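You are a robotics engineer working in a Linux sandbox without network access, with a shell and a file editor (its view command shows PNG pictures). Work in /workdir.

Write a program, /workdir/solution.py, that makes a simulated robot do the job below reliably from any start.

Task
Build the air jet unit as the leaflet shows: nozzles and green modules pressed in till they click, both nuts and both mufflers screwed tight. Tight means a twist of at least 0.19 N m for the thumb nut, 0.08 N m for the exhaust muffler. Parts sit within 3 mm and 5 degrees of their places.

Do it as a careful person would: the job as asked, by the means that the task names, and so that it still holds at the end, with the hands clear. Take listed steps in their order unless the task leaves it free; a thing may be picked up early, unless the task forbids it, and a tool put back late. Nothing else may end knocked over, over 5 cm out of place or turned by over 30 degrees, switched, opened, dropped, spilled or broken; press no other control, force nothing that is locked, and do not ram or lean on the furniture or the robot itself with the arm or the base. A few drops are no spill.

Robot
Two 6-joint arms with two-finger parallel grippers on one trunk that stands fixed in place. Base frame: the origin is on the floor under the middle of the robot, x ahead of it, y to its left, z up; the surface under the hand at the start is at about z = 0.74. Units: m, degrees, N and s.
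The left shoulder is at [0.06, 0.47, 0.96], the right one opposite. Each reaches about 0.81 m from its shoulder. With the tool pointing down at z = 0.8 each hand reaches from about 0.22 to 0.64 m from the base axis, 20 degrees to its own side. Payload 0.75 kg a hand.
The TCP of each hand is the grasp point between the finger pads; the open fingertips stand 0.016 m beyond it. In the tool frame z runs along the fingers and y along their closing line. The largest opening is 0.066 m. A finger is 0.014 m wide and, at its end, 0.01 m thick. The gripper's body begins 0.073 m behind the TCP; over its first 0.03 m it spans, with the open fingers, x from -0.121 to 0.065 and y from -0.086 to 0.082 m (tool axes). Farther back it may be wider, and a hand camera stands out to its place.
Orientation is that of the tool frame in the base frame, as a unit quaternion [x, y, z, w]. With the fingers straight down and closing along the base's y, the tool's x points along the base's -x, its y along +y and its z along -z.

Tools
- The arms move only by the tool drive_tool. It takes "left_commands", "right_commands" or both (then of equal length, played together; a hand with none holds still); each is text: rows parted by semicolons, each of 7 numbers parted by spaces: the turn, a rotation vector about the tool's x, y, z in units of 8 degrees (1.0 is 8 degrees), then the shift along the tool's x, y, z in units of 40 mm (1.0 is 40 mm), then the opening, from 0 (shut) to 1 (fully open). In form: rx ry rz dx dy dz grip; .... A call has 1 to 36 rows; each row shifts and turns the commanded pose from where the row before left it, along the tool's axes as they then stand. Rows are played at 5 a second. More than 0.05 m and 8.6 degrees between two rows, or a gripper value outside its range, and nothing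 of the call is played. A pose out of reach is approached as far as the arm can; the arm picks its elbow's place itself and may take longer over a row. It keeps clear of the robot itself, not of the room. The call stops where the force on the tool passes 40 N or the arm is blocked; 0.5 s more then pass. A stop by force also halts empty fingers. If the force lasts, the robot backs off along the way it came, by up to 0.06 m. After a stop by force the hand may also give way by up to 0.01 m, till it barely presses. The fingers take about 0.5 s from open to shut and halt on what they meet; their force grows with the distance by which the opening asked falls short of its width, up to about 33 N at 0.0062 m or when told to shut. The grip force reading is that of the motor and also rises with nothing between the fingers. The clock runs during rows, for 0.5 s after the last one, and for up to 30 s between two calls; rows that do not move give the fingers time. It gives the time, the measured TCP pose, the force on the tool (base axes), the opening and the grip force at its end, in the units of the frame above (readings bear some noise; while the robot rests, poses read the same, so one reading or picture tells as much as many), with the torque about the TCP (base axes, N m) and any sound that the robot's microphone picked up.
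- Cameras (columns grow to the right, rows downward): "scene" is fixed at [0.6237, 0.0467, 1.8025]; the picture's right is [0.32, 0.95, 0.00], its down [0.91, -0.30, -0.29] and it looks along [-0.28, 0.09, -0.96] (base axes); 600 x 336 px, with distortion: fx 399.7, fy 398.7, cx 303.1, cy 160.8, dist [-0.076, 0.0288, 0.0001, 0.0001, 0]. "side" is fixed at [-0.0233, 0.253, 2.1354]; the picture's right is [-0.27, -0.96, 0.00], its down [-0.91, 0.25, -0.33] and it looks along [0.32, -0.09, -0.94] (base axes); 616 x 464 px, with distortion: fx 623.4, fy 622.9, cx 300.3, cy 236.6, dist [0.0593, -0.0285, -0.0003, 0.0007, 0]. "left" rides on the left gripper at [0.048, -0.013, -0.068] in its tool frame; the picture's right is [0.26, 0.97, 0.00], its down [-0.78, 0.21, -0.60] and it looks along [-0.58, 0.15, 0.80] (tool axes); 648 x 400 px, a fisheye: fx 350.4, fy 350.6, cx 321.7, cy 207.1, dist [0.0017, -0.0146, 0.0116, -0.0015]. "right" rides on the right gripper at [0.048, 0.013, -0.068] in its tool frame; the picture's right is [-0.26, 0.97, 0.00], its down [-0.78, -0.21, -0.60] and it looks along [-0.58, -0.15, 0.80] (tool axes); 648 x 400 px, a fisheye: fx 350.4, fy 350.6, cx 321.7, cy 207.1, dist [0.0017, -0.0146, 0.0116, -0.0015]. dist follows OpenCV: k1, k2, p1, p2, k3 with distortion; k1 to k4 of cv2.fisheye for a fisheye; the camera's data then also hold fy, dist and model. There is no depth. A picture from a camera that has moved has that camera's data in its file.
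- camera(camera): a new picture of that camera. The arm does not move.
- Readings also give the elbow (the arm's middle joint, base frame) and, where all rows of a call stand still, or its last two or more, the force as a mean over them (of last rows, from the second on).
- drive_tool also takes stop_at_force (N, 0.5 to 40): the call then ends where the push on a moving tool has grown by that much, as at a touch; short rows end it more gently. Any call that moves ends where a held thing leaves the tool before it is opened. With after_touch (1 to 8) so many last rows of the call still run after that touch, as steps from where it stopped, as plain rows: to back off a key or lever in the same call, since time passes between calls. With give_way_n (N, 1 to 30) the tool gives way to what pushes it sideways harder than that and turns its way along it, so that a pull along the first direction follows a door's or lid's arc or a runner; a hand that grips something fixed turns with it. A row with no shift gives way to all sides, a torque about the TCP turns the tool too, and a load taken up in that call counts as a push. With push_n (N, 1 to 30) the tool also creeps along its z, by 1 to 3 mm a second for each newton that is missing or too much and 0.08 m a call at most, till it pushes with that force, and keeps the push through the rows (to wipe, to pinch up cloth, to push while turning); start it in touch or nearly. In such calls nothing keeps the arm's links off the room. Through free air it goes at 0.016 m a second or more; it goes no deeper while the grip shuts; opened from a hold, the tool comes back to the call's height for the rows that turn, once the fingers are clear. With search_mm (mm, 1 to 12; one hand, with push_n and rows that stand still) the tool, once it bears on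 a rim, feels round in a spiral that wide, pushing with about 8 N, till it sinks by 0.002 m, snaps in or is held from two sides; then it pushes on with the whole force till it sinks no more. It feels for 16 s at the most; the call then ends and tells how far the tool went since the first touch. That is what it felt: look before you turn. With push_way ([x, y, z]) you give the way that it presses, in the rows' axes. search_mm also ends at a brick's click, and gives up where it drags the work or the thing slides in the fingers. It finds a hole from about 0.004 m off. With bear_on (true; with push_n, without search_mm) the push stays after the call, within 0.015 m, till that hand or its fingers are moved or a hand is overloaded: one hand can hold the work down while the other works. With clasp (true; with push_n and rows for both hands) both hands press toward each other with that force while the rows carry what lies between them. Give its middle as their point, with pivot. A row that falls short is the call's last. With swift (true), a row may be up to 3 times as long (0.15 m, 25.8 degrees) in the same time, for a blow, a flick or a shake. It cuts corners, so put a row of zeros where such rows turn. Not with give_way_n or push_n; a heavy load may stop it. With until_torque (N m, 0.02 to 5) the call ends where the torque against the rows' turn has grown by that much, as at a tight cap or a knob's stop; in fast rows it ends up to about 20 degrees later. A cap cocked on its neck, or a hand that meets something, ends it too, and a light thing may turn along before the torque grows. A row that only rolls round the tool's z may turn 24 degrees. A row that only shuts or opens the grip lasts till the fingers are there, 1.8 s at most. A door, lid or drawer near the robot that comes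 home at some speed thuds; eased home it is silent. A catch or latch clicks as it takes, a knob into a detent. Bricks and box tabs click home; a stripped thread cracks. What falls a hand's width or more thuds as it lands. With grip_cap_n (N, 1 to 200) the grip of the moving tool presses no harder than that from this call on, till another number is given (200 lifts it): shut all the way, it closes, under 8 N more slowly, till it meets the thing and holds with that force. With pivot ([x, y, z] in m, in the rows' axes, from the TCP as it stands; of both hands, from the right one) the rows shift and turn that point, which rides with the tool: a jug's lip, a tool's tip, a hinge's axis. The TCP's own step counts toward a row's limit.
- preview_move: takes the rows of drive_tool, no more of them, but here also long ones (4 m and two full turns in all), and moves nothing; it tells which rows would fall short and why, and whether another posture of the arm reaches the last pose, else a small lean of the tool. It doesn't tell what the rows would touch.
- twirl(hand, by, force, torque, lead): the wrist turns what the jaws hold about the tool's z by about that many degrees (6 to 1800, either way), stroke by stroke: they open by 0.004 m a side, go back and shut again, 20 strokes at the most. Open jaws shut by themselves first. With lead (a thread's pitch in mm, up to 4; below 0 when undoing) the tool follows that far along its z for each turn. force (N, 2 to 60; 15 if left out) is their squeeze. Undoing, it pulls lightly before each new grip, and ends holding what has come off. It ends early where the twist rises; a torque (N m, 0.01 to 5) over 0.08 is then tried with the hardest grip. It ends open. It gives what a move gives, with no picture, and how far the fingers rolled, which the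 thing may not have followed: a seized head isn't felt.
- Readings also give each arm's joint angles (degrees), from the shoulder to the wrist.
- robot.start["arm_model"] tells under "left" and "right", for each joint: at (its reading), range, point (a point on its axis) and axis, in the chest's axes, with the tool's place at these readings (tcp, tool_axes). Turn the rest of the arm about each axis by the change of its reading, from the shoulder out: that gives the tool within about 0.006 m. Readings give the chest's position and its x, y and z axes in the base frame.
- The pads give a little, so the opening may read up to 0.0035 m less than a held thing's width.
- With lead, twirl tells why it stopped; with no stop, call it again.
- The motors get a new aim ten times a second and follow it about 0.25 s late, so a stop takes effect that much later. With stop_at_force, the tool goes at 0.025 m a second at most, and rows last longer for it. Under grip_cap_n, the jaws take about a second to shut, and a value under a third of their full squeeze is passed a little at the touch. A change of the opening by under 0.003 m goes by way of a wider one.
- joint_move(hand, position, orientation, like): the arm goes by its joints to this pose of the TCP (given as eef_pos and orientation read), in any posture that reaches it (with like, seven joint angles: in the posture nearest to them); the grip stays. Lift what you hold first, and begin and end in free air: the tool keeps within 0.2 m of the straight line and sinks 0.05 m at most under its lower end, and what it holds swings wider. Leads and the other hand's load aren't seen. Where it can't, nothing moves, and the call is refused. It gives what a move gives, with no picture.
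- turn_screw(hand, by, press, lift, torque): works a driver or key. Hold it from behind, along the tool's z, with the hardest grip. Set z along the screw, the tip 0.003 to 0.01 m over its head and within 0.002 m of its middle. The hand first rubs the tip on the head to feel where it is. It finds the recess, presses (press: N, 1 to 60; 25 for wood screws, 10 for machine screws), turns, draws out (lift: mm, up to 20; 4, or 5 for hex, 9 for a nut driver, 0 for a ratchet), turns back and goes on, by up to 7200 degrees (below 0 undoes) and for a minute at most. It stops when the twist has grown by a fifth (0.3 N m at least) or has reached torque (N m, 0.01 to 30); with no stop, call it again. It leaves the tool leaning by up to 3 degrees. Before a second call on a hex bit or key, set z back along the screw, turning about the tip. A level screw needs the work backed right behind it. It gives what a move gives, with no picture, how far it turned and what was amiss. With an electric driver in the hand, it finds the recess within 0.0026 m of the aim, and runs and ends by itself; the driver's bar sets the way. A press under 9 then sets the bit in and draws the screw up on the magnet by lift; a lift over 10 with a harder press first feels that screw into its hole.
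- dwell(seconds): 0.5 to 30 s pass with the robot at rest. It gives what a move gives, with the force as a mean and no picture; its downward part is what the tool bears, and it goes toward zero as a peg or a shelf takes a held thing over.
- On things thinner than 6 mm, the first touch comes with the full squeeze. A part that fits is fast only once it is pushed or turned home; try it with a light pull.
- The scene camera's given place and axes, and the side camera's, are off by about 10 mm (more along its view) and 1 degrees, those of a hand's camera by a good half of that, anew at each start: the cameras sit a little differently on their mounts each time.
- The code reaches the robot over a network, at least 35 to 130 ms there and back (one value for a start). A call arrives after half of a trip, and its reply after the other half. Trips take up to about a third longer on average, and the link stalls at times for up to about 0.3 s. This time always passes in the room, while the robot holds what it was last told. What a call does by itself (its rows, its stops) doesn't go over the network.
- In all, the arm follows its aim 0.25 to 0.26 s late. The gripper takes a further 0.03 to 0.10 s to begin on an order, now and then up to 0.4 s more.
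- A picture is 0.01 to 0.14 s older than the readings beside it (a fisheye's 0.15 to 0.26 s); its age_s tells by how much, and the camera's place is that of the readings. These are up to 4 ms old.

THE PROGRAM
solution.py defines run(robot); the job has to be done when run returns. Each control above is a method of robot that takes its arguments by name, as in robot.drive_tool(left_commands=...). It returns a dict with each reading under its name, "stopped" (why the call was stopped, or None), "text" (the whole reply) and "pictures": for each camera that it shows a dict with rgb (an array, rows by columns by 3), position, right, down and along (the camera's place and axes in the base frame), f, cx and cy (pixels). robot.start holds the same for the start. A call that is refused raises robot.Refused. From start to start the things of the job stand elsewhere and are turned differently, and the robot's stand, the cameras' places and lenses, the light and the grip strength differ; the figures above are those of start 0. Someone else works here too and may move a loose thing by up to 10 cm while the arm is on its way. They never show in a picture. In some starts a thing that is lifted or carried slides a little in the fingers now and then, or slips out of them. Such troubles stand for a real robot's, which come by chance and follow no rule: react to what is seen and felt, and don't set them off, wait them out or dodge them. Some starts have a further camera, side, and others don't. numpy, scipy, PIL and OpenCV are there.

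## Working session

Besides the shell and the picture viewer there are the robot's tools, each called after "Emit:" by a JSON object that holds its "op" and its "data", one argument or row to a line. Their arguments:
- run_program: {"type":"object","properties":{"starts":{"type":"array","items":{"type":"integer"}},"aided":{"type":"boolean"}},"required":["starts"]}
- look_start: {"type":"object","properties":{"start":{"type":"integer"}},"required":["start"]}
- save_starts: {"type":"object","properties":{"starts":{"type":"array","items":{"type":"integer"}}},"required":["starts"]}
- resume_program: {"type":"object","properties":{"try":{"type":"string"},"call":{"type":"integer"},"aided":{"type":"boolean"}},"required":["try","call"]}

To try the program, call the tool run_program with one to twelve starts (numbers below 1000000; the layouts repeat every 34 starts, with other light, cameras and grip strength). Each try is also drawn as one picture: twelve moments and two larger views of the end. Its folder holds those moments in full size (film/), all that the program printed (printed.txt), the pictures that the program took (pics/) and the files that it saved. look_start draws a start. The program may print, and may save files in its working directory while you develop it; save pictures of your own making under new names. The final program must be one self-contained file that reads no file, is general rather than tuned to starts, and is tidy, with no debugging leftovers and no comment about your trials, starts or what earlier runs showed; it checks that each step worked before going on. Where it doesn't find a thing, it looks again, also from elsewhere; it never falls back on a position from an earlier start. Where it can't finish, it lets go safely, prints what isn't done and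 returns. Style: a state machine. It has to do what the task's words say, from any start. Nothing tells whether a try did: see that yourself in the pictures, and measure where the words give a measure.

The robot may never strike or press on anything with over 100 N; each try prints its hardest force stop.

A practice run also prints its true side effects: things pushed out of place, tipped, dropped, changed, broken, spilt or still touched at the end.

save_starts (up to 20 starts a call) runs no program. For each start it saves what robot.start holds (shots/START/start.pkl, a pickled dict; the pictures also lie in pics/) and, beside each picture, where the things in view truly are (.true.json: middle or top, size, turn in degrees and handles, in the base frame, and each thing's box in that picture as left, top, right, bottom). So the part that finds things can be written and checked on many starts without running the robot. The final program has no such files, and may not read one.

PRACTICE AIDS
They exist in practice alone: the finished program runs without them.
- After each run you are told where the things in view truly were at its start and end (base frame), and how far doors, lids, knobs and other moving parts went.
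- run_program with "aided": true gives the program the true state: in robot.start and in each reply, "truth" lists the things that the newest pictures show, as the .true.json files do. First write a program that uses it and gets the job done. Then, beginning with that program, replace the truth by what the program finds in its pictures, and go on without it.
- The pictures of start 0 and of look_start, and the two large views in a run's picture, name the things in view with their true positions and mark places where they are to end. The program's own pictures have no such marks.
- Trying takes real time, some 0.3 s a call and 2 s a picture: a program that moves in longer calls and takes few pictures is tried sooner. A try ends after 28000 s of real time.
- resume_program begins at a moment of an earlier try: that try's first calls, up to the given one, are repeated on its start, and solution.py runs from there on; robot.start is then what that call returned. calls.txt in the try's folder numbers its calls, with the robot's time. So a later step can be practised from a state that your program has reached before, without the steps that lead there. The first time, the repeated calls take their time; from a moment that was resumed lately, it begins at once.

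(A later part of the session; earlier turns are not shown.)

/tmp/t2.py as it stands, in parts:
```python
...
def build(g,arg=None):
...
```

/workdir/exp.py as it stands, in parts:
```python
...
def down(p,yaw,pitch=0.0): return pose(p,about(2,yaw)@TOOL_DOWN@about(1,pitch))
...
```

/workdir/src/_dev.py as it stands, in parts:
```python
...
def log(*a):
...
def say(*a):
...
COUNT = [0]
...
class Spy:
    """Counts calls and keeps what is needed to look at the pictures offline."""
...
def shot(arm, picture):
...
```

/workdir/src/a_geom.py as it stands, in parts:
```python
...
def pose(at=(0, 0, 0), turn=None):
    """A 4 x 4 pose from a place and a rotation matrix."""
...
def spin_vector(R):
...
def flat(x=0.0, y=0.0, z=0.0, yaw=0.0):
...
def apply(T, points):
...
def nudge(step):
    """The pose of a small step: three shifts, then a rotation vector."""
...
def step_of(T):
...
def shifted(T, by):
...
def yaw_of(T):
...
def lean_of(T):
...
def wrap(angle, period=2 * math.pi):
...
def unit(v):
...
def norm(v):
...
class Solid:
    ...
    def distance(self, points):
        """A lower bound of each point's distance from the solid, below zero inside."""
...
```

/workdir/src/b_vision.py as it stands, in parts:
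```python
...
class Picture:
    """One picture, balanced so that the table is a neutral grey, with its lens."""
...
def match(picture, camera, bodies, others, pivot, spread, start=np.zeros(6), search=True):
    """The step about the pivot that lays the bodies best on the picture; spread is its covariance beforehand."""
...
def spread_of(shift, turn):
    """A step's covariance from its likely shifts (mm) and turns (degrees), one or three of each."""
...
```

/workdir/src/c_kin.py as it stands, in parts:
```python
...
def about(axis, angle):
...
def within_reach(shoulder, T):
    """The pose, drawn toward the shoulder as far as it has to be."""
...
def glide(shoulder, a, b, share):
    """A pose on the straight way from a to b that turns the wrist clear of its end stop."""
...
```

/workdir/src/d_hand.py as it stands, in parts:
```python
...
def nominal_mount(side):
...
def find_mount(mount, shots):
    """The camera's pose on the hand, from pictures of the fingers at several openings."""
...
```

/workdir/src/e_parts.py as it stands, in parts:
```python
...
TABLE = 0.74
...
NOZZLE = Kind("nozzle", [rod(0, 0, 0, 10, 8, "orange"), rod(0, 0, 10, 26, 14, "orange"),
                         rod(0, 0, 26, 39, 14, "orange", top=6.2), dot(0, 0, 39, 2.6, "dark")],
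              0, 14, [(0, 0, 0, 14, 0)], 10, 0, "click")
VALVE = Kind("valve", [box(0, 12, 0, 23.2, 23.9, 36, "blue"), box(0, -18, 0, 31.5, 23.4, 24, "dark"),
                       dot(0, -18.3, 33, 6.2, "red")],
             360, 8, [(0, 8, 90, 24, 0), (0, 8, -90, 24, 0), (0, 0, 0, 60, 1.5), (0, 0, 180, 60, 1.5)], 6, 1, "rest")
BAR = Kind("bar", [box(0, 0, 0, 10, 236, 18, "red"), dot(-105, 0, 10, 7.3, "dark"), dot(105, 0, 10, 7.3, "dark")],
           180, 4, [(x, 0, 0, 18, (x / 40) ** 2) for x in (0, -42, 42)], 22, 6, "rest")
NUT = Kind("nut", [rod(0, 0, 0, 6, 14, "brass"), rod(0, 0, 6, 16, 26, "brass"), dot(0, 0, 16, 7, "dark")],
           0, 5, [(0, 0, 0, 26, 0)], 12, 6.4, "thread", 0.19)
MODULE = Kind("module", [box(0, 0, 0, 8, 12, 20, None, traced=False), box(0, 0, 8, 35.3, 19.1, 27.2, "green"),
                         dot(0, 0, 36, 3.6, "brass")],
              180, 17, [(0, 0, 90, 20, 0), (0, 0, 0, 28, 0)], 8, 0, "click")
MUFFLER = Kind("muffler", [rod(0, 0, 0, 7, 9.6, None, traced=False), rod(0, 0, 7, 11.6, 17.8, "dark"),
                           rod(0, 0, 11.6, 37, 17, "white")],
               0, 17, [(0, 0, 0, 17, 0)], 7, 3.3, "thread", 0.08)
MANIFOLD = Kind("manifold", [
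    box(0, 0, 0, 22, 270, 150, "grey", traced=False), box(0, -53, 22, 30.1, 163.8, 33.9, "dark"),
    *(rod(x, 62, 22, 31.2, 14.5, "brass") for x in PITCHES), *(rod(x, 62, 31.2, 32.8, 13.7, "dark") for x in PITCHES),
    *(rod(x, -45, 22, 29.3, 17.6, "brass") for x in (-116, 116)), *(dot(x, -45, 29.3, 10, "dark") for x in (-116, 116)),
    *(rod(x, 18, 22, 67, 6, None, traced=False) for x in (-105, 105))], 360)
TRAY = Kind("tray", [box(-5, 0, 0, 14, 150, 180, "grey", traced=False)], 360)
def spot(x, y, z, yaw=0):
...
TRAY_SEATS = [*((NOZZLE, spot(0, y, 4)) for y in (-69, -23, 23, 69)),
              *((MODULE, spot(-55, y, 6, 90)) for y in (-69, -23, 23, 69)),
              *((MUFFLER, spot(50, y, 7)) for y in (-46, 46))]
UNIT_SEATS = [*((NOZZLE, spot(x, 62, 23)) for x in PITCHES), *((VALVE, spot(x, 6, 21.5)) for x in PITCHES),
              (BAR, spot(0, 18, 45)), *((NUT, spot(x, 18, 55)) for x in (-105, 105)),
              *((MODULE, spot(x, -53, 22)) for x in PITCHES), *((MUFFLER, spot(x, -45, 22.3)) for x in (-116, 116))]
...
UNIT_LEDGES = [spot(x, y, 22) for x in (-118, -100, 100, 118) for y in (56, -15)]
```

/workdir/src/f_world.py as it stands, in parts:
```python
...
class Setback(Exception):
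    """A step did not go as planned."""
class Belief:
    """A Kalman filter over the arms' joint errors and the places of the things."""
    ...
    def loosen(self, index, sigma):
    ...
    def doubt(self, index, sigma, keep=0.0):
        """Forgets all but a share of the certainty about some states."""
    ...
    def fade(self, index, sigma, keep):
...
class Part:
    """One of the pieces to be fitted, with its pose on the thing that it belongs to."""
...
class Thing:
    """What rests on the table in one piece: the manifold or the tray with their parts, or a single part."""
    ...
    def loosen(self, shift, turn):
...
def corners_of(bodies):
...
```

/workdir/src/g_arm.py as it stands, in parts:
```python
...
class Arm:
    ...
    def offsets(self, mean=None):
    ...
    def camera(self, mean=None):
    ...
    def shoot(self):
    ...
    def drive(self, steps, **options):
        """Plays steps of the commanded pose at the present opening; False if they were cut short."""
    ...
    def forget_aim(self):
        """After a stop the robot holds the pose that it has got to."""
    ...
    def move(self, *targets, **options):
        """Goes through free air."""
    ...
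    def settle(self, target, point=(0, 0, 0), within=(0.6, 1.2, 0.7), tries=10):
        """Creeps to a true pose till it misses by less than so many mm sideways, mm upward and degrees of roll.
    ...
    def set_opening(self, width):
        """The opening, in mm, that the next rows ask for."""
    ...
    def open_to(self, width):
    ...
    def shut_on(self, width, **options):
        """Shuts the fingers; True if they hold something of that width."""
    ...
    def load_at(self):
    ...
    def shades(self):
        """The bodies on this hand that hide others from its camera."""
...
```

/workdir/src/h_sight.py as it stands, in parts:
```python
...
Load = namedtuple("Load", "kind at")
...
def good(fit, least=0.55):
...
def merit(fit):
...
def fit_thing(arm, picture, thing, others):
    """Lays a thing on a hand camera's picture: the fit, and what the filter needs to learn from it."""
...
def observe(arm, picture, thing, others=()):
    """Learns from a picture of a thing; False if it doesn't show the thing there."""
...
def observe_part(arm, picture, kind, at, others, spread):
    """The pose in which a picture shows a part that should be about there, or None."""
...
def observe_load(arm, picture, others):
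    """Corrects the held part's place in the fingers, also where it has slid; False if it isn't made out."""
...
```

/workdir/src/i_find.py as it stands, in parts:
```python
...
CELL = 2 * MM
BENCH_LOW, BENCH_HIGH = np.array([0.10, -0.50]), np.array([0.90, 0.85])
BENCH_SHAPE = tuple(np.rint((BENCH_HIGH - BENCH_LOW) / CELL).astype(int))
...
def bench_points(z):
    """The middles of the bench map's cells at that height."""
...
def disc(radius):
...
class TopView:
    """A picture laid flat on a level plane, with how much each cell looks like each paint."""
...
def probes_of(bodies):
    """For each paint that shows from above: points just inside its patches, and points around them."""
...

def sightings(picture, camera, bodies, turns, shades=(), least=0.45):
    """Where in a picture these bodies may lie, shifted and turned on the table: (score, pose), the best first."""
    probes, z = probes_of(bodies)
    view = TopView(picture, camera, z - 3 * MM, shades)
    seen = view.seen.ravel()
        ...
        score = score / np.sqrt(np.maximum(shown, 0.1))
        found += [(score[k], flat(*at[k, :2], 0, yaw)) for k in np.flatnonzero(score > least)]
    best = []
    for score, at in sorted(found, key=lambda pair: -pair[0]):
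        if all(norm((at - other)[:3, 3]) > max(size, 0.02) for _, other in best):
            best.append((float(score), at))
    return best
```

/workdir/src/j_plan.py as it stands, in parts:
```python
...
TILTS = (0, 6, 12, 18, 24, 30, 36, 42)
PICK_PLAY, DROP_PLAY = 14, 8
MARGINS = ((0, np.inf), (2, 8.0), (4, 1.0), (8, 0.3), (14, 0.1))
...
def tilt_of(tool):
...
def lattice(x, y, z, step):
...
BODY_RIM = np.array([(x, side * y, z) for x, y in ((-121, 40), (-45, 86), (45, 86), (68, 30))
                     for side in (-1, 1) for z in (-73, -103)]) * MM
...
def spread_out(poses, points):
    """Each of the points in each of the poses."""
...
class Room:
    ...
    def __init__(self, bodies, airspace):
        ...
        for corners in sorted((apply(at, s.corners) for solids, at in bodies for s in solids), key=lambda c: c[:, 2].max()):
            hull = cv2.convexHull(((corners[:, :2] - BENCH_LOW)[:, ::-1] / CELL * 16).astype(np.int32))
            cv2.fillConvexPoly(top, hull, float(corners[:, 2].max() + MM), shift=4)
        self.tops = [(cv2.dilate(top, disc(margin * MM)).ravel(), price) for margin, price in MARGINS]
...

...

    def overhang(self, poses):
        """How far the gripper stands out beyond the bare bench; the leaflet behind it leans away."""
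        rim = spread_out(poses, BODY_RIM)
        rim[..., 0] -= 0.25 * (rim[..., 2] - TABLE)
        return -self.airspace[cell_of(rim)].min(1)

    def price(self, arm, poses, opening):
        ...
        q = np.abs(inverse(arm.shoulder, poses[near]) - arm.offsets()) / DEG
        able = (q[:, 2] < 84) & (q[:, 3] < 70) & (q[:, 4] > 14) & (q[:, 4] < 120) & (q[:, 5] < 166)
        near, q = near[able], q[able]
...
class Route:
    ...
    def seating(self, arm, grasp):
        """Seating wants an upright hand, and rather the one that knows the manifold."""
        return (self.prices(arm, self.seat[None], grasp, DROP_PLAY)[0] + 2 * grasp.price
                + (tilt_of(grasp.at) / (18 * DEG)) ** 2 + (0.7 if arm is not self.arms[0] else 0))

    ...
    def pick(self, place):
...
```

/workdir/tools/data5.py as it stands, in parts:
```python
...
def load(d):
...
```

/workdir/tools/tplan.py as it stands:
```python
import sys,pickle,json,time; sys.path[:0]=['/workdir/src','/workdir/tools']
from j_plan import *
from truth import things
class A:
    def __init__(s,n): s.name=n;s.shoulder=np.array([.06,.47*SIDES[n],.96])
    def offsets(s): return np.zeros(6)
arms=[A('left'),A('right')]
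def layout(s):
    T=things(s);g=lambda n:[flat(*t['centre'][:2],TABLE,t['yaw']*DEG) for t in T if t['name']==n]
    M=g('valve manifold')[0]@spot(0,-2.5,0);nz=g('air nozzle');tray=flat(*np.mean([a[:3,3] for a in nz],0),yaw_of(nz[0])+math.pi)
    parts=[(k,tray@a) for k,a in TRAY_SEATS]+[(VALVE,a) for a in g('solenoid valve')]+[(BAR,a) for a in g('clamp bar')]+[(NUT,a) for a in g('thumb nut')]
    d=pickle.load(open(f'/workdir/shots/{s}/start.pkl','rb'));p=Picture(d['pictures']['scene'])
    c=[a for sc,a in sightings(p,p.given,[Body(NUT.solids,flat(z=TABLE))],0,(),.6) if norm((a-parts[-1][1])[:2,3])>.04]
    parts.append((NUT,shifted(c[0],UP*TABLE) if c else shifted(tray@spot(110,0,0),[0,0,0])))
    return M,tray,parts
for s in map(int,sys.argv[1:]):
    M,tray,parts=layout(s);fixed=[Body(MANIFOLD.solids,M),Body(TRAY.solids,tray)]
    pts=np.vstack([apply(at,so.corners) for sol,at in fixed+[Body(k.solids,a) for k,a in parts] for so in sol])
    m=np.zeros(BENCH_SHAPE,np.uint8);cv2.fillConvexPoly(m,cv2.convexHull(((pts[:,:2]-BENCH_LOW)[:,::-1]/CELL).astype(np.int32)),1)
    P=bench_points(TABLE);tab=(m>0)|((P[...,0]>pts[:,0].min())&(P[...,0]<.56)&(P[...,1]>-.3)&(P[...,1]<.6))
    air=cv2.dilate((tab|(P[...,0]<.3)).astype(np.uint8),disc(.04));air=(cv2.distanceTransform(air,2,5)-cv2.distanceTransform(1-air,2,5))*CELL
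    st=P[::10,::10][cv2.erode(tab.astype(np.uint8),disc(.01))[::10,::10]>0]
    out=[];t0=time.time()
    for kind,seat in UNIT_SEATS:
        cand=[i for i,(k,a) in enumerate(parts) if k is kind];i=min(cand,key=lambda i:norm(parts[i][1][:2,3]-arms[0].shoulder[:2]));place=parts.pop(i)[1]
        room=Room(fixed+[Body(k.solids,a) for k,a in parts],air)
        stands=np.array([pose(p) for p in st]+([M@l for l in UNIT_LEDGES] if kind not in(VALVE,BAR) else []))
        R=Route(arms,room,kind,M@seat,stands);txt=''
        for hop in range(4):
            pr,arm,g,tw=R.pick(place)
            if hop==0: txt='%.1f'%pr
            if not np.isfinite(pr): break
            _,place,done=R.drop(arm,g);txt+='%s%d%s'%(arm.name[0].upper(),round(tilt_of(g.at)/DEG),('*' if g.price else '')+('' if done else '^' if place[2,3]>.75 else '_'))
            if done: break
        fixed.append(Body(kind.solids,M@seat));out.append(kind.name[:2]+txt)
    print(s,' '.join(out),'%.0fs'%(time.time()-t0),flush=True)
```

View /workdir/v/a.png

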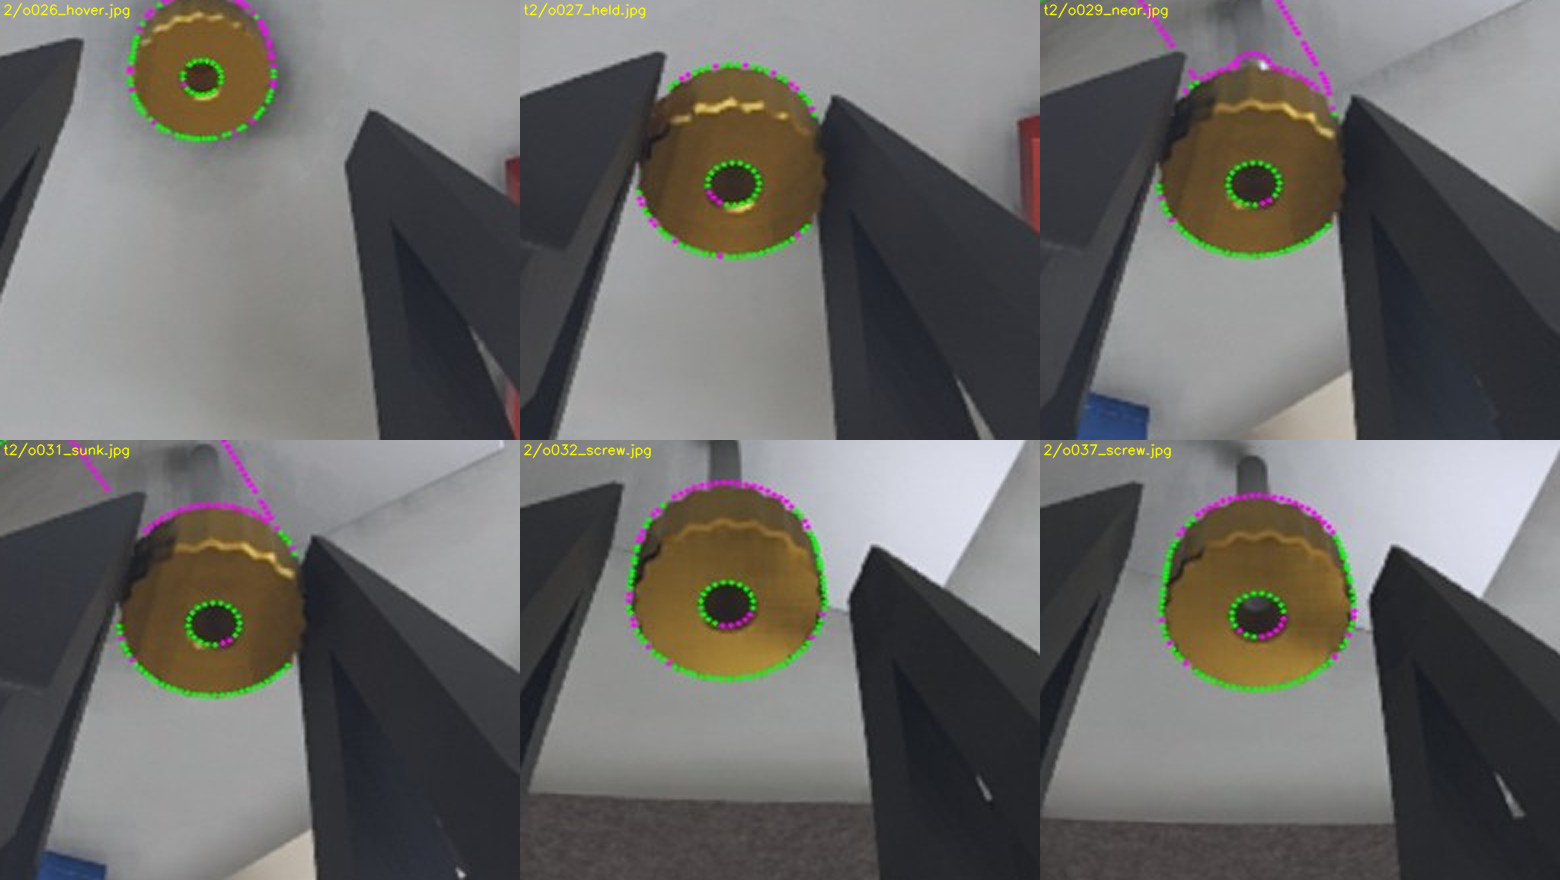

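```bash
cd /workdir/src && python3 - <<'E'
def sub(f,a,b,n=1):
    s=open(f).read(); assert a in s,(f,a); open(f,'w').write(s.replace(a,b,n))
sub('e_parts.py','rod(0, 0, 6, 16, 26, "brass"), dot(0, 0, 16, 7, "dark")','rod(0, 0, 6, 16, 25.4, "brass"), dot(0, 0, 16, 7.2, "dark")')
f='i_find.py'
sub(f,'''        found += [(score[k], flat(*at[k, :2], 0, yaw)) for k in np.flatnonzero(score > least)]
    best = []
    for score, at in sorted(found, key=lambda pair: -pair[0]):
        if all(norm((at - other)[:3, 3]) > max(size, 0.02) for _, other in best):
            best.append((float(score), at))
    return best
''','''        found += [(score[k], *at[k, :2], yaw) for k in np.flatnonzero(score > least)]
    best = []
    for score, x, y, yaw in sorted(found, reverse=True):
        if all(math.hypot(x - u, y - v) > max(size, 0.02) or abs(wrap(yaw - w, max(turns, 1) * DEG)) > 100 * DEG
               for u, v, w in best):
            best.append((x, y, yaw))
            log("   sighted", thing.kind.name, score, x, y, yaw / DEG)  # DEV
    return [flat(x, y, TABLE, yaw) for x, y, yaw in best]


def convex_patch(points):
    """The corners, for OpenCV's fill with shift=4, of the patch that these points span on a bench map."""
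    return cv2.convexHull(((points[:, :2] - BENCH_LOW)[:, ::-1] / CELL * 16).astype(np.int32))


def bare_table(view, known):
    """A map of the table: where the things have stood, and on from there as far as it looks plain."""
    level = cv2.GaussianBlur(np.log(view.rgb.mean(-1) + 0.02), (0, 0), 1.2)
    rough = cv2.morphologyEx(level, cv2.MORPH_GRADIENT, disc(0.004))
    plain = (view.seen & (rough < 0.07) & (view.colourful < 0.3) & (view.level > 0.33)).astype(np.uint8)
    sure = np.zeros(BENCH_SHAPE, np.uint8)
    if len(known):
        cv2.fillConvexPoly(sure, convex_patch(known), 1, shift=4)
    plain = cv2.morphologyEx(plain | sure, cv2.MORPH_OPEN, disc(0.012)) | sure
    regions = cv2.connectedComponents(plain, connectivity=4)[1]
    main = np.bincount(regions[(sure if sure.any() else plain) > 0]).argmax()
    return cv2.morphologyEx((regions == main).astype(np.uint8), cv2.MORPH_CLOSE, disc(0.04))


def airspace_over(table):
    """How far inside the free air each cell lies: over the bare table, or between it and the robot."""
    free = np.maximum.accumulate(table[::-1], axis=0)[::-1] & (bench_points(0)[..., 0] < 0.36) | table
    return (cv2.distanceTransform(free, cv2.DIST_L2, 5) - cv2.distanceTransform(1 - free, cv2.DIST_L2, 5)) * CELL
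''')
sub(f,'''def sightings(picture, camera, bodies, turns, shades=(), least=0.45):
    """Where in a picture these bodies may lie, shifted and turned on the table: (score, pose), the best first."""
    probes, z = probes_of(bodies)
''','''def sightings(picture, camera, shades, thing, least=0.45):
    """The poses on the table in which a picture may show a thing, the likeliest first."""
    (probes, z), turns = probes_of(thing.bodies(flat(z=TABLE))), thing.kind.turns
''')
f='j_plan.py'
sub(f,'PICK_PLAY, DROP_PLAY = 14, 8','PICK_PLAY, DROP_PLAY = 14, 6')
sub(f,'''            hull = cv2.convexHull(((corners[:, :2] - BENCH_LOW)[:, ::-1] / CELL * 16).astype(np.int32))
            cv2.fillConvexPoly(top, hull, float''','''            cv2.fillConvexPoly(top, convex_patch(corners), float''')
sub(f,'''    def overhang(self, poses):
        """How far the gripper stands out beyond the bare bench; the leaflet behind it leans away."""
        rim = spread_out(poses, BODY_RIM)
''','''    def overhang(self, poses, points=BODY_RIM):
        """How far the gripper stands out beyond the bare bench; the leaflet behind it leans away."""
        rim = spread_out(poses, points)
''')
sub(f,"& (q[:, 4] < 120) & (q[:, 5] < 166)","& (q[:, 4] < 120) & (q[:, 5] < np.minimum(166, 172 - q[:, 3]))")
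sub(f,"""self.prices(arm, self.seat[None], grasp, DROP_PLAY)[0]""","""self.prices(arm, (self.seat @ spot(0, 0, self.kind.entry))[None], grasp, DROP_PLAY)[0]""")
sub(f,"""                + (tilt_of(grasp.at) / (18 * DEG)) ** 2 + (0.7""","""                + (tilt_of(grasp.at) / (18 * DEG)) ** 2 + (0.7""")
s=open(f).read()
s+='''

Strokes = namedtuple("Strokes", "arm grasp first last")


def arcs(arm, room, seat, grasp):
    """The stretches of clockwise turn about a seat, in degrees, through which an arm can keep a grasp."""
    turns = np.arange(0, 720, 5)
    poses = np.array([seat @ spot(0, 0, 0, -turn) @ grasp.at for turn in turns])
    able = np.r_[False, room.price(arm, poses, grasp.across + 10) < 6, False]
    ends = np.flatnonzero(np.diff(able)).reshape(-1, 2)
    return [(turns[first], turns[last - 1]) for first, last in ends]


def plan_strokes(arms, room, kind, seat):
    """The way of working a threaded part with the longest strokes; an upright hand need only roll."""
    plans = [((last - first) * (0.9 if arm is not arms[0] else 1) / (1 + (tilt > 0) + tilt / 20), Strokes(arm, grasp, first, last))
             for tilt, grasp in zip(TILTS, grasps_of(kind)) for arm in arms for first, last in arcs(arm, room, seat, grasp)
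             if last - first >= 30]
    if not plans:
        raise Setback("no hand can turn the " + kind.name)
    return max(plans, key=lambda plan: plan[0])[1]
'''
open(f,'w').write(s)

open('k_bench.py','w').write('''from j_plan import *


# ------------------------------------------------- moving about and looking

TRANSIT = TABLE + 0.125
SWEEP = [np.array([x, y, TABLE]) for x in (0.36, 0.6) for y in (-0.25, 0.0, 0.25, 0.5)]
# Views that tell an arm's errors: the tool's height (m), roll and pitch (degrees), and the opening (mm).
CALIBRATION = ((0.19, 0, 0, 66), (0.14, 60, 0, 46), (0.14, -60, 0, 26), (0.16, 0, -20, 10), (0.13, 120, 0, 66))


def raised(T, by):
    return shifted(T, UP * by * MM)


class Bench:
    """The things on the table, and the ways of moving among them and of finding them."""

    def __init__(self, robot):
        self.robot, self.belief = robot, Belief()
        self.arms = [Arm(robot, self.belief, name) for name in SIDES]
        self.parked, self.things, self.avoided = set(), [], []
        self.known = np.zeros((0, 3))
        self.overview, self.overview_fresh, self.overview_error = None, False, np.eye(4)
        self.table = np.ones(BENCH_SHAPE, np.uint8)
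        self.airspace = np.ones(BENCH_SHAPE)

    def bodies(self, but=None):
        """All that is known to stand on the table, but for one thing or one part."""
        return [body for thing in self.things if thing is not but for body in thing.bodies(but=but)]

    def room(self, but=None):
        return Room(self.bodies(but) + self.avoided, self.airspace)

    def nearest_arm(self, point):
        return min(self.arms, key=lambda arm: norm((point - arm.shoulder)[:2]))

    def way(self, arm, target):
        """Poses that lead over everything on the table to a target, and keep the hand from what stands around it."""
        start, room = arm.tool(), Room([], self.airspace)
        if norm((target - start)[:2, 3]) < 0.012 and norm(spin_vector(inv(start) @ target)) < 6 * DEG:
            return [target]
        high = [within_reach(arm.shoulder, shifted(T, UP * max(TRANSIT - T[2, 3], 0))) for T in (start, target)]
        points = np.vstack([BODY_RIM, corners_of([Body(arm.load.kind.solids, arm.load.at)])]) if arm.load else BODY_RIM
        out = room.overhang(np.array([glide(arm.shoulder, *high, k / 12) for k in range(13)]), points)
        detour = []
        if out.max() > max(out[0], out[-1], -0.015) + 0.005:
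            inward = [np.array([0.36, 0.2 * arm.side, T[2, 3]]) - T[:3, 3] for T in high]
            detour = [shifted(T, unit(way) * min(norm(way), 0.14)) for T, way in zip(high, inward)]
            log("   detour", out)  # DEV
        return [high[0], high[0], *detour, high[1], high[1], target]

    def park(self, arm):
        """Folds an arm away over the robot's own stand."""
        if arm not in self.parked:
            facing = about(2, -75 * DEG * arm.side)
            arm.move(*self.way(arm, pose(arm.shoulder + facing @ [0.19, 0, 0.02], facing @ TOOL_DOWN)))
            self.parked.add(arm)

    def travel(self, arm, target):
        """Brings a hand to rest at a pose; the other arm makes room first."""
        for other in self.arms:
            if other is not arm:
                self.park(other)
        self.parked.discard(arm)
        arm.move(*self.way(arm, target), rest=2)

    def view(self, arm, point, height, roll=0, pitch=0):
        """Takes a picture of a point, from as near above it as the hand can safely get."""
        out = point - arm.shoulder
        turn = about(2, math.atan2(out[1], out[0]) + roll * DEG) @ TOOL_DOWN @ about(1, pitch * DEG)
        ideal = pose(point * [1, 1, 0] + turn[:, 0] * [0.035, 0.035, 0] + UP * (TABLE + height), turn)
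        shifts = lattice((-0.3, 0.3), (-0.3, 0.3), 0, 0.02)
        poses = np.array([shifted(ideal, shift) for shift in shifts])
        price = Room([], self.airspace).price(arm, poses, 66) + (np.linalg.norm(shifts, axis=1) / 0.06) ** 2
        self.travel(arm, poses[price.argmin()])
        return arm.shoot()

    def look_down(self):
        """Takes the overhead picture, with both arms out of its way."""
        for arm in self.arms:
            self.park(arm)
        self.arms[0].drive([STILL])
        self.overview, self.overview_fresh = Picture(self.robot.camera(camera="scene")["pictures"]["scene"]), True
        self.chart()

    def overview_camera(self):
        return self.overview_error @ self.overview.given

    def register_overview(self):
        """Corrects the overhead camera's pose by the things that the hands have placed."""
        pivot = pose(corners_of(self.bodies()).mean(0))
        fit = match(self.overview, self.overview.given, self.bodies(), (), pivot, spread_of((18, 18, 12), (0.5, 0.5, 1)))
        log("   overview", fit.score, fit.count, fit.step[:3] / MM, fit.step[3:] / DEG)  # DEV
        if good(fit, 0.4):
            self.overview_error = inv(pivot @ nudge(fit.step) @ inv(pivot))
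        self.known = corners_of(self.bodies())
        self.chart()

    def chart(self):
        self.table = bare_table(TopView(self.overview, self.overview_camera(), TABLE), self.known)
        self.airspace = airspace_over(self.table)

    def stands(self):
        """Places on the bare table where a part might be set down."""
        inner = cv2.erode(self.table, disc(0.016))[::10, ::10] > 0
        return [pose(point) for point in bench_points(TABLE)[::10, ::10][inner] if point[0] < 0.62]

    def taken(self, at):
        """Whether a known thing stands at that place."""
        point = at[:3, 3] + UP * 7 * MM
        return any(solid.distance(apply(inv(T), point[None]))[0] < 4 * MM for solids, T in self.bodies() for solid in solids)

    def confirm(self, thing, guess):
        """Looks closely at where a thing may be; if it is there or near, it is known from then on."""
        arm = self.nearest_arm(guess[:3, 3])
        if not arm.load:
            arm.set_opening(66)
        picture = self.view(arm, guess[:3, 3], 0.15 if thing.single else 0.2)
        near = [at for at in sightings(picture, arm.camera(), arm.shades(), thing, 0.35) if norm((at - guess)[:3, 3]) < 0.16]
        fits = []
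        for at in [at for at in [guess, *near] if not self.taken(at)][:5]:
            thing.put(at, 8, 6)
            fits.append((at, fit_thing(arm, picture, thing, self.bodies())[2]))
        for at, _ in sorted((pair for pair in fits if good(pair[1])), key=lambda pair: -merit(pair[1])):
            thing.put(at, 8, 6)
            if observe(arm, picture, thing, self.bodies()) and not self.taken(thing.at()):
                self.things.append(thing)
                self.known = np.vstack([self.known, corners_of(thing.bodies())])
                self.chart()
                log("found", thing.kind.name, thing.at()[:2, 3] / MM, yaw_of(thing.at()) / DEG)  # DEV
                return True
        return False

    def views(self):
        """Pictures to search in, each with its camera and what shades it: from overhead, then from the hands."""
        if self.overview_fresh:
            yield self.overview, self.overview_camera(), ()
        self.look_down()
        yield self.overview, self.overview_camera(), ()
        for point in SWEEP:
            arm = self.nearest_arm(point)
            yield self.view(arm, point, 0.22), arm.camera(), arm.shades()

    def find(self, thing, last=None):
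        """Searches for a thing, first around where it last was, till a hand's camera has seen it closely."""
        if thing in self.things:
            self.things.remove(thing)
        if last is not None and self.confirm(thing, last):
            return True
        for view in self.views():
            guesses = [at for at in sightings(*view, thing) if not self.taken(at)]
            if any(self.confirm(thing, guess) for guess in guesses[:3]):
                return True
        return False

    def calibrate(self):
        """Works out each arm's joint errors and its camera's place, from pictures of the known things."""
        shots = []
        for arm in self.arms:
            near, far = sorted(self.things, key=lambda thing: norm((thing.at()[:3, 3] - arm.shoulder)[:2]))
            for thing, (height, roll, pitch, opening) in [*((near, view) for view in CALIBRATION), (far, CALIBRATION[0])]:
                arm.set_opening(opening)
                shots.append((arm, thing, self.view(arm, thing.at()[:3, 3], height, roll, pitch), arm.joints, arm.width))
            arm.mount, score = find_mount(nominal_mount(arm.side), [(shot[2], shot[4]) for shot in shots if shot[0] is arm])
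            log("mount", arm.name, score, step_of(inv(nominal_mount(arm.side)) @ arm.mount) / np.repeat([MM, DEG], 3))  # DEV
        now = [(arm, arm.joints, arm.width) for arm in self.arms]
        for _ in range(2):
            for arm in self.arms:
                self.belief.doubt(arm.errors, JOINT_ERROR)
            for thing in self.things:
                thing.put(thing.at(), 20, 3)
            missed = 0
            for arm, thing, picture, arm.joints, arm.width in shots:
                self.belief.fade(arm.wander, WANDER, 0)
                missed += not observe(arm, picture, thing, self.bodies(but=thing))
            log("offsets", *[arm.offsets() / DEG for arm in self.arms], *[t.at()[:2, 3] / MM for t in self.things])  # DEV
        for arm, arm.joints, arm.width in now:
            self.belief.fade(arm.wander, WANDER, 0)
        return missed <= 1

    def look(self, arm, thing):
        """A picture from where the hand is, to learn from a thing in it; None if that is no longer there."""
        picture = arm.shoot()
        for shift, turn in ((0.3, 0.1), (6, 3)):
            thing.loosen(shift, turn * (3 if thing.single else 1))
            if observe(arm, picture, thing, self.bodies(but=thing)):
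                return picture
        return None
''')

open('l_job.py','w').write('''from k_bench import *


# ------------------------------------------------------------------ the job

Task = namedtuple("Task", "action kind seat")
MOST_SETBACKS = 8
SQUEEZE = {NUT.name: 200, MUFFLER.name: 24}


def leaflet():
    """The leaflet's steps. The nuts go down loosely, then tight by turns, so that the bar stays level."""
    tasks = []
    for kind in (NOZZLE, VALVE, BAR, NUT, MODULE, MUFFLER):
        seats = [seat for other, seat in UNIT_SEATS if other is kind]
        tasks += [Task("fit", kind, seat) for seat in seats]
        if kind is NUT:
            tasks += [Task("run down", kind, seat) for seat in seats[:1]]
            tasks += [Task("tighten", kind, seat) for seat in seats[::-1] + seats[1:]]
        elif kind is MUFFLER:
            tasks += [Task("tighten", kind, seat) for seat in seats[::-1]]
    return tasks


class Job:
    """The state machine: each state does one step, checks it, and returns the next state."""

    def __init__(self, robot):
        self.robot, self.bench, self.tasks = robot, Bench(robot), leaflet()
        self.unit = Thing(self.bench.belief, MANIFOLD, [])
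        self.tray = Thing(self.bench.belief, TRAY, [Part(kind, at) for kind, at in TRAY_SEATS])
        self.ready, self.setbacks, self.why = False, 0, None
        self.arm = self.bench.arms[0]
        self.thing = self.part = self.grasp = self.twin = self.place = self.lost = None

    def run(self):
        state = self.survey
        while state:
            log("STATE", state.__name__, "call", self.robot.n, "t", self.robot.t, *([self.task.action, self.task.kind.name] if self.tasks else []))  # DEV
            try:
                state = state()
            except (Setback, self.robot.Refused) as why:
                say("SETBACK call", self.robot.n, state.__name__, why)  # DEV
                self.why, self.setbacks = str(why), self.setbacks + 1
                if state == self.give_up:
                    break
                state = self.recover if self.setbacks <= MOST_SETBACKS else self.give_up

    @property
    def task(self):
        return self.tasks[0]

    def task_done(self):
        self.tasks.pop(0)
        self.setbacks = 0
        return self.choose

    def route(self, but=None):
        kind, at = self.task.kind, self.unit.at()
        ledges = [at @ ledge for ledge in UNIT_LEDGES] if kind.name not in (VALVE.name, BAR.name) else []
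        return Route(self.bench.arms, self.bench.room(but), kind, at @ self.task.seat, np.array(self.bench.stands() + ledges))

    def spare_parts(self, kind):
        return [(thing, part) for thing in self.bench.things for part in thing.parts if part.kind is kind and not part.seated]

    def seated_part(self, seat):
        return next(part for part in self.unit.parts if part.seated and norm((part.at - seat)[:2, 3]) < 4 * MM
                    and part.kind is self.task.kind)

    def height(self):
        """How far, in mm, the held part is above the place that it is brought to."""
        return (self.arm.load_at() - self.unit.at() @ self.place)[2, 3] / MM

    def holding_at(self, height):
        """The tool's pose that holds the part so many mm above the place that it is brought to."""
        return raised(self.unit.at() @ self.place, height) @ inv(self.arm.load.at)

    def look_at_unit(self):
        """Sees the manifold and what the hand holds in one picture."""
        picture = self.bench.look(self.arm, self.unit)
        if picture is None:
            self.lost = self.unit
            raise Setback("the manifold is not where it was")
        if self.arm.load:
            observe_load(self.arm, picture, self.bench.bodies())
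        return picture

    # -- getting to know the bench

    def survey(self):
        self.bench.things.clear()
        self.bench.look_down()
        for thing in (self.unit, self.tray):
            if not self.bench.find(thing):
                raise Setback("the %s was not found" % thing.kind.name)
        return self.calibrate

    def calibrate(self):
        if not self.bench.calibrate():
            raise Setback("the pictures of the manifold and the tray disagree")
        self.bench.register_overview()
        self.ready = True
        return self.take_stock

    def take_stock(self):
        for task in self.tasks:
            if task.action == "fit" and not any(task.kind is kind for kind, _ in TRAY_SEATS):
                self.bench.find(Thing(self.bench.belief, task.kind))
        dump(self)  # DEV
        return self.choose

    def search(self):
        thing, self.lost = self.lost, None
        if not (self.bench.find(thing, thing.at()) if thing else self.bench.find(Thing(self.bench.belief, self.task.kind))):
            raise Setback("the %s was not found" % (thing or self.task).kind.name)
        return self.carry if self.arm.load else self.choose

    # -- taking a part

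    def choose(self):
        if not self.tasks:
            return self.inspect
        if self.task.action != "fit":
            return self.screw
        spares = self.spare_parts(self.task.kind)
        if not spares:
            return self.search
        plans = []
        for thing, part in sorted(spares, key=lambda pair: norm((pair[0].at() @ pair[1].at)[:3, 3] - self.bench.arms[0].shoulder)):
            plans.append((*self.route(but=part).pick(thing.at() @ part.at), thing, part))
            if plans[-1][0] < 4:
                break
        price, self.arm, self.grasp, self.twin, self.thing, self.part = min(plans, key=lambda plan: plan[0])
        log("   pick", price, self.arm.name, "tilt", tilt_of(self.grasp.at) / DEG, "across", self.grasp.across, self.gripping()[:3, 3] / MM)  # DEV
        if price == np.inf:
            raise Setback("no hand can take a " + self.task.kind.name)
        return self.approach

    def gripping(self):
        return self.thing.at() @ self.part.at @ self.twin @ self.grasp.at

    def approach(self):
        arm, planned = self.arm, self.gripping()
        arm.set_opening(self.grasp.across + PICK_PLAY)
        self.bench.travel(arm, raised(planned, 35))
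        picture = self.bench.look(arm, self.thing)
        if picture is None:
            self.lost = self.thing
            raise Setback("the %s is not where it was" % self.thing.kind.name)
        if not self.thing.single:
            seen = observe_part(arm, picture, self.part.kind, self.thing.at() @ self.part.at,
                                self.bench.bodies(but=self.part), spread_of((0.7, 0.7, 0.2), (0.5, 0.5, 2)))
            if seen is not None:
                self.part.at = inv(self.thing.at()) @ seen
        moved = step_of(inv(planned) @ self.gripping())
        return self.choose if norm(moved[:3]) > 6 * MM or norm(moved[3:]) > 6 * DEG else self.grip

    def grip(self):
        arm, part, target = self.arm, self.part, self.gripping()
        if norm(arm.miss(target)[:2]) > 2.5 * MM:
            arm.move(raised(target, 30))
        arm.move(raised(target, 1), stride=0.012, stop_at_force=18)
        arm.settle(target, within=(1.0, 1.2, 1.5), tries=6)
        self.bench.overview_fresh = False
        if not arm.shut_on(self.grasp.across):
            if arm.width < 4 * MM and not self.thing.single and self.setbacks > 1:
                self.thing.parts.remove(part)
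            raise Setback("the fingers did not get the " + part.kind.name)
        at = inv(arm.tool()) @ self.thing.at() @ part.at @ self.twin
        at[1, 3] = inv(self.grasp.at)[1, 3]
        arm.load = Load(part.kind, at)
        self.thing.parts.remove(part)
        if self.thing.single:
            self.bench.things.remove(self.thing)
        return self.lift

    def lift(self):
        arm, start = self.arm, self.arm.tool()
        arm.move(raised(start, 4), raised(start, 8), raised(start, 12), raised(start, 16), raised(start, 45), rest=2)
        observe_load(arm, arm.shoot(), self.bench.bodies())
        return self.carry

    def carry(self):
        arm, grasp = self.arm, self.grasp
        slid = step_of(grasp.at @ arm.load.at)
        if norm(slid[:3]) > 3 * MM or norm(slid[3:]) > 5 * DEG:
            log("   slid", slid / np.repeat([MM, DEG], 3))  # DEV
            grasp = self.grasp = grasp._replace(at=inv(arm.load.at))
        price, place, final = self.route().drop(arm, grasp)
        log("   drop", price, place[:3, 3] / MM, final)  # DEV
        if price == np.inf:
            raise Setback("there is no place for the " + arm.load.kind.name)
        self.place = inv(self.unit.at()) @ place
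        return self.align if final else self.set_down

    # -- putting it down

    def lower(self, goal):
        """Lowers the held part in short stages, so that it never presses hard; False if it is held up."""
        aim = self.height()
        while aim > goal + 0.1:
            aim = max(aim - 4.5, goal)
            self.arm.go(self.holding_at(aim), stride=0.0025, free=False)
            log("   lower", aim, self.height(), self.arm.force)  # DEV
            if self.height() > aim + 2.5:
                return False
        return True

    def let_go(self, picture=True):
        arm = self.arm
        arm.open_to(self.grasp.across + DROP_PLAY + 2)
        arm.forget_aim()
        arm.move(raised(arm.tool(), 40), stride=0.012, rest=2)

    def set_down(self):
        arm, kind, on_unit = self.arm, self.task.kind, self.place[2, 3] > 0.01
        self.bench.travel(arm, self.holding_at(20))
        if on_unit:
            self.look_at_unit()
        else:
            observe_load(arm, arm.shoot(), self.bench.bodies())
        arm.move(self.holding_at(5), stride=0.005, stop_at_force=18)
        arm.settle(self.holding_at(4), arm.load.at[:3, 3], within=(2, 1.5, 3), tries=4)
        self.lower(-2)
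        if self.height() > 3.5:
            self.bench.avoided.append(Body([rod(0, 0, 0, 30, 50, None)], self.unit.at() @ self.place))
            raise Setback("something is in the way of the " + kind.name)
        at = arm.load_at()
        at = flat(*at[:2, 3], TABLE + self.place[2, 3], yaw_of(at))
        self.let_go()
        if on_unit:
            self.unit.parts.append(Part(kind, inv(self.unit.at()) @ at))
            return self.choose
        thing = Thing(self.bench.belief, kind)
        thing.put(at, 1.5, 2)
        self.bench.things.append(thing)
        if self.bench.look(arm, thing) is None:
            self.lost = thing
            raise Setback("the %s did not stay where it was put" % kind.name)
        return self.choose

    def align(self):
        arm, rim = self.arm, self.task.kind.rim
        self.bench.travel(arm, self.holding_at(rim + 12))
        self.look_at_unit()
        arm.move(self.holding_at(rim + 3), stride=0.005)
        within = (0.5, 1.2, 0.2 if self.task.kind is BAR else 1.0)
        for _ in range(4):
            arm.settle(self.holding_at(rim + 2.5), arm.load.at[:3, 3], within)
            arm.drive([STILL])
            self.look_at_unit()
            miss = arm.miss(self.holding_at(rim + 2.5), arm.load.at[:3, 3])
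            log("   aligned", miss / np.repeat([MM, DEG], 3))  # DEV
            if norm(miss[:2]) < (within[0] + 0.25) * MM and abs(miss[5]) < 1.5 * within[2] * DEG:
                break
        return self.click if self.task.kind.fastening == "click" else self.sink

    def press(self, force, search=None):
        """Pushes the held part straight down, feeling for the mouth; True if it is heard to snap in."""
        way = [float(v) for v in -self.arm.tool()[2, :3]]
        self.arm.drive([STILL] * 3, push_n=force, push_way=way, **({"search_mm": search} if search else {}))
        log("   pressed", force, self.height())  # DEV
        return any(sound in line for line in self.arm.reply["text"].splitlines() if "heard" in line for sound in ("snap", "click"))

    def click(self):
        for force in (20, 28):
            if self.press(force, 3):
                return self.release
            self.look_at_unit()
            if self.height() > self.task.kind.rim - 3:
                break
        if self.height() < 0.8:
            return self.release
        raise Setback("the %s did not click in" % self.task.kind.name)

    def sink(self):
        kind = self.task.kind
        goal = kind.entry - 1.5 if kind.fastening == "thread" else -1
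        for search in (3, 4, None):
            self.lower(goal)
            if self.height() < kind.entry + 1.5:
                break
            if search is None:
                raise Setback("the %s did not go in" % kind.name)
            self.press(7, search)
        self.look_at_unit()
        off = step_of(inv(self.unit.at() @ self.place) @ self.arm.load_at())
        log("   sunk", off / np.repeat([MM, DEG], 3))  # DEV
        if norm(off[:2]) > 2.5 * MM or self.height() > kind.entry + 2.5:
            raise Setback("the %s is beside its seat" % kind.name)
        return self.start_thread if kind.fastening == "thread" else self.release

    def start_thread(self):
        """Gives the part a first turn before it is let go."""
        arm, at = self.arm, self.unit.at() @ self.place
        room = self.bench.room()
        last = max((last for first, last in arcs(arm, room, at, self.grasp) if first == 0), default=0)
        if last:
            self.turn(min(last, 320), until_torque=0.1)
        return self.release

    def release(self):
        kind, seat = self.task.kind, self.task.seat
        self.let_go()
        expected = seat @ spot(0, 0, kind.entry if kind.fastening == "thread" else 0)
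        seen = self.see_seated(kind, expected)
        if seen is None:
            self.bench.view(self.arm, (self.unit.at() @ seat)[:3, 3], 0.125, roll=50)
            seen = self.see_seated(kind, expected)
        if seen is None:
            raise Setback("the %s is not in its seat" % kind.name)
        part = Part(kind, seen)
        self.unit.parts.append(part)
        if kind.fastening == "rest" and not self.in_place(seen, seat):
            raise Setback("the %s does not lie flat in its seat" % kind.name)
        part.at, part.seated = expected, True
        return self.task_done()

    def see_seated(self, kind, expected, but=None):
        """The pose on the manifold in which a new picture shows a part, or None."""
        picture = self.look_at_unit()
        for lift in (0, 5, 10):
            seen = observe_part(self.arm, picture, kind, self.unit.at() @ raised(expected, lift),
                                self.bench.bodies(but=but), spread_of((1, 1, 2), (2, 2, 1.5)))
            if seen is not None:
                return inv(self.unit.at()) @ seen
        return None

    @staticmethod
    def in_place(at, seat):
        off = inv(seat) @ at
        return norm(off[:3, 3]) < 3 * MM and lean_of(off) < 5 * DEG

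    # -- screwing

    def turn(self, by, **options):
        """Turns the hand clockwise about the seat's axis, by so many degrees; False if it is stopped."""
        arm, tool = self.arm, self.arm.tool()
        if tilt_of(self.grasp.at) < 4 * DEG:
            count = math.ceil(abs(by) / 24)
            options = options if by > 0 else {}
            return arm.drive([np.r_[0, 0, 0, 0, 0, by / count * DEG]] * count, **options)
        axis, count = pose((self.unit.at() @ self.task.seat)[:3, 3]), math.ceil(abs(by) / 6)
        return arm.go(*(axis @ spot(0, 0, 0, -by * (k + 1) / count) @ inv(axis) @ tool for k in range(count)), free=False)

    def stroke(self, length):
        """One clockwise stroke, slow once the twist rises: how far it went and the most twist that it met."""
        arm, kind, upright = self.arm, self.task.kind, tilt_of(self.grasp.at) < 4 * DEG
        done, most, creep = 0, 0.0, 0
        while done < length - 3 and most < kind.twist + 0.17:
            before = yaw_of(arm.tool() @ inv(self.grasp.at))
            by = min(length - done, 4 if creep else 10 if done == 0 else 360 if upright else 25)
            free = self.turn(by, **({"until_torque": kind.twist / 2} if by > 10 else {}))
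            done += by if free else max(1, (before - yaw_of(arm.tool() @ inv(self.grasp.at)) + 0.2) % (2 * math.pi) / DEG - 11)
            most = max(most, arm.twist)
            creep = 8 if not free or arm.twist > 0.15 else max(creep - 1, 0)
            log("     turn", by, done, free, "twist", arm.twist, arm.force)  # DEV
        return done, most

    def screw(self):
        kind, seat, part = self.task.kind, self.task.seat, self.seated_part(self.task.seat)
        arm, self.grasp, first, last = plan_strokes(self.bench.arms, self.bench.room(but=part), kind, self.unit.at() @ seat)
        log("   strokes", arm.name, tilt_of(self.grasp.at) / DEG, first, last)  # DEV
        self.arm, opening = arm, self.grasp.across + 10

        def start():
            return self.unit.at() @ part.at @ spot(0, 0, 0, -first) @ self.grasp.at

        arm.set_opening(opening)
        self.bench.travel(arm, raised(start(), 30))
        self.look_at_unit()
        arm.move(raised(start(), 1), stride=0.012, stop_at_force=18)
        self.look_at_unit()
        turns, firm = 0.0, 0
        while True:
            arm.settle(start(), apply(inv(self.grasp.at), (0, 0, (kind.tips + 6) * MM)), within=(0.8, 1.5, 8), tries=5)
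            if not arm.shut_on(self.grasp.across, grip_cap_n=SQUEEZE[kind.name]):
                raise Setback("the fingers did not get the " + kind.name)
            done, most = self.stroke(last - first)
            arm.set_opening(opening)
            arm.drive([STILL] * 2, grip_cap_n=200)
            turns, firm = turns + done / 360, firm + (most > kind.twist + 0.11)
            height = max((part.at - seat)[2, 3] / MM - done / 360, 0)
            part.at = raised(seat, height)
            log("   stroke", done, most, "turns", turns, "height", height)  # DEV
            if most >= kind.twist + 0.17 or firm > 1 or (self.task.action == "run down" and height < 1.6):
                break
            if turns > kind.entry + 6:
                raise Setback("the %s does not get tight" % kind.name)
            self.turn(-done)
        arm.forget_aim()
        arm.move(raised(arm.tool(), 25), stride=0.012, rest=2)
        seen = self.see_seated(kind, part.at, but=part)
        if self.task.action == "tighten":
            if seen is None or not self.in_place(seen, seat):
                raise Setback("the %s is not down in its seat" % kind.name)
            part.at = seat
        return self.task_done()

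    # -- troubles and the end

    def recover(self):
        """Frees the hand upward, and takes the job up again where it stands."""
        arm = self.arm
        if arm.load and arm.width < 4 * MM:
            arm.load = None
        if not arm.load and arm.grip < 0.1:
            arm.set_opening(max(arm.width / MM, self.grasp.across if self.grasp else 0) + 10)
            arm.drive([STILL] * 2, grip_cap_n=200)
        arm.forget_aim()
        arm.move(shifted(arm.tool(), UP * max(TRANSIT - arm.tool()[2, 3], 0)), stride=0.012)
        if not self.ready:
            return self.survey
        return self.search if self.lost else self.carry if arm.load else self.choose

    def inspect(self):
        """A last look at every seat."""
        self.arm = arm = self.bench.arms[0]
        arm.set_opening(66)
        unseen = list(self.unit.parts)
        for x, roll in ((-75, 0), (0, 0), (75, 0), (75, 90), (-75, 90), (-75, -90), (75, -90)):
            picture = self.bench.view(arm, apply(self.unit.at(), (x * MM, 0, 0)), 0.15, roll)
            if not observe(arm, picture, self.unit):
                continue
            for part in list(unseen):
                at = self.unit.at() @ part.at
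                seen = observe_part(arm, picture, part.kind, at, self.bench.bodies(but=part), spread_of(1, 1.5))
                if seen is not None and self.in_place(seen, at):
                    unseen.remove(part)
            if not unseen:
                break
        for part in unseen:
            print("Not seen in its seat at the end: a", part.kind.name)
        return self.finish

    def finish(self):
        for arm in self.bench.arms:
            self.bench.park(arm)
        return None

    def give_up(self):
        """Says what is left, puts down what the hand holds, and clears the bench."""
        print("Stopped, since %s. Not done: %s." % (self.why, ", ".join("%s %s" % (t.action, t.kind.name) for t in self.tasks)))
        arm = self.arm
        if arm.load:
            arm.go(shifted(arm.tool(), UP * (TABLE - arm.load_at()[2, 3])), stride=0.005, stop_at_force=10)
            arm.open_to(self.grasp.across + 10)
        return self.finish() if arm.go(shifted(arm.tool(), UP * 0.06), stride=0.012) else None


def run(robot):
    robot = Spy(robot)  # DEV
    robot.Refused = robot.r.Refused  # DEV
    job = Job(robot)  # DEV
    job.run()  # DEV
    return say("END calls", robot.n, "t", robot.t, "pics", COUNT[0], "left", len(job.tasks))  # DEV
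    Job(robot).run()
''')
s=open('_dev.py').read()
s+='''def dump(job):
    b = job.bench
    pickle.dump(dict(overview=b.overview, error=b.overview_error, known=b.known, things=[(t.kind.name, t.at()) for t in b.things]), open('bench.pkl', 'wb'))
'''
s=s.replace("dict(overview=b.overview,","dict(overview=b.overview.__dict__,")
open('_dev.py','w').write(s)
E
cat > /workdir/build.py <<'E'
"""Concatenates src/ into solution.py; without --final the lines marked DEV stay in."""
import sys,glob,re
final='--final' in sys.argv
out=[]
head=open('/workdir/src/head.txt').read()
for f in sorted(glob.glob('/workdir/src/[a-z]_*.py')):
    lines=[l for l in open(f).read().split('\n') if not re.match(r'from [a-z]?_\w+ import \*',l)]
    if final: lines=[l for l in lines if not l.endswith('# DEV')]
    out.append('\n'.join(lines).strip('\n'))
text=head+('' if final else open('/workdir/src/_dev.py').read()+'\n')+'\n\n\n'.join(out)+'\n'
extra=[a for a in sys.argv[1:] if a.endswith('.py')]
for e in extra: text+='\n\n'+open(e).read()
open('/workdir/solution.py','w').write(text)
compile(text,'solution.py','exec');print(len(text.split('\n')),'lines')
E
cat > /workdir/src/head.txt <<'E'
"""Builds the air jet unit: nozzles, valves, clamp bar, thumb nuts, driver modules, mufflers.

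The parts are found by their colours and placed by laying their known shapes on the hand cameras' pictures.
The same fits tell the arms' joint errors. A part that the seating hand can't reach is passed on by way of the table.
"""
E
cd /workdir && python3 build.py && python3 -m pyflakes solution.py 2>/dev/null | head
```

```text
1880 lines
```

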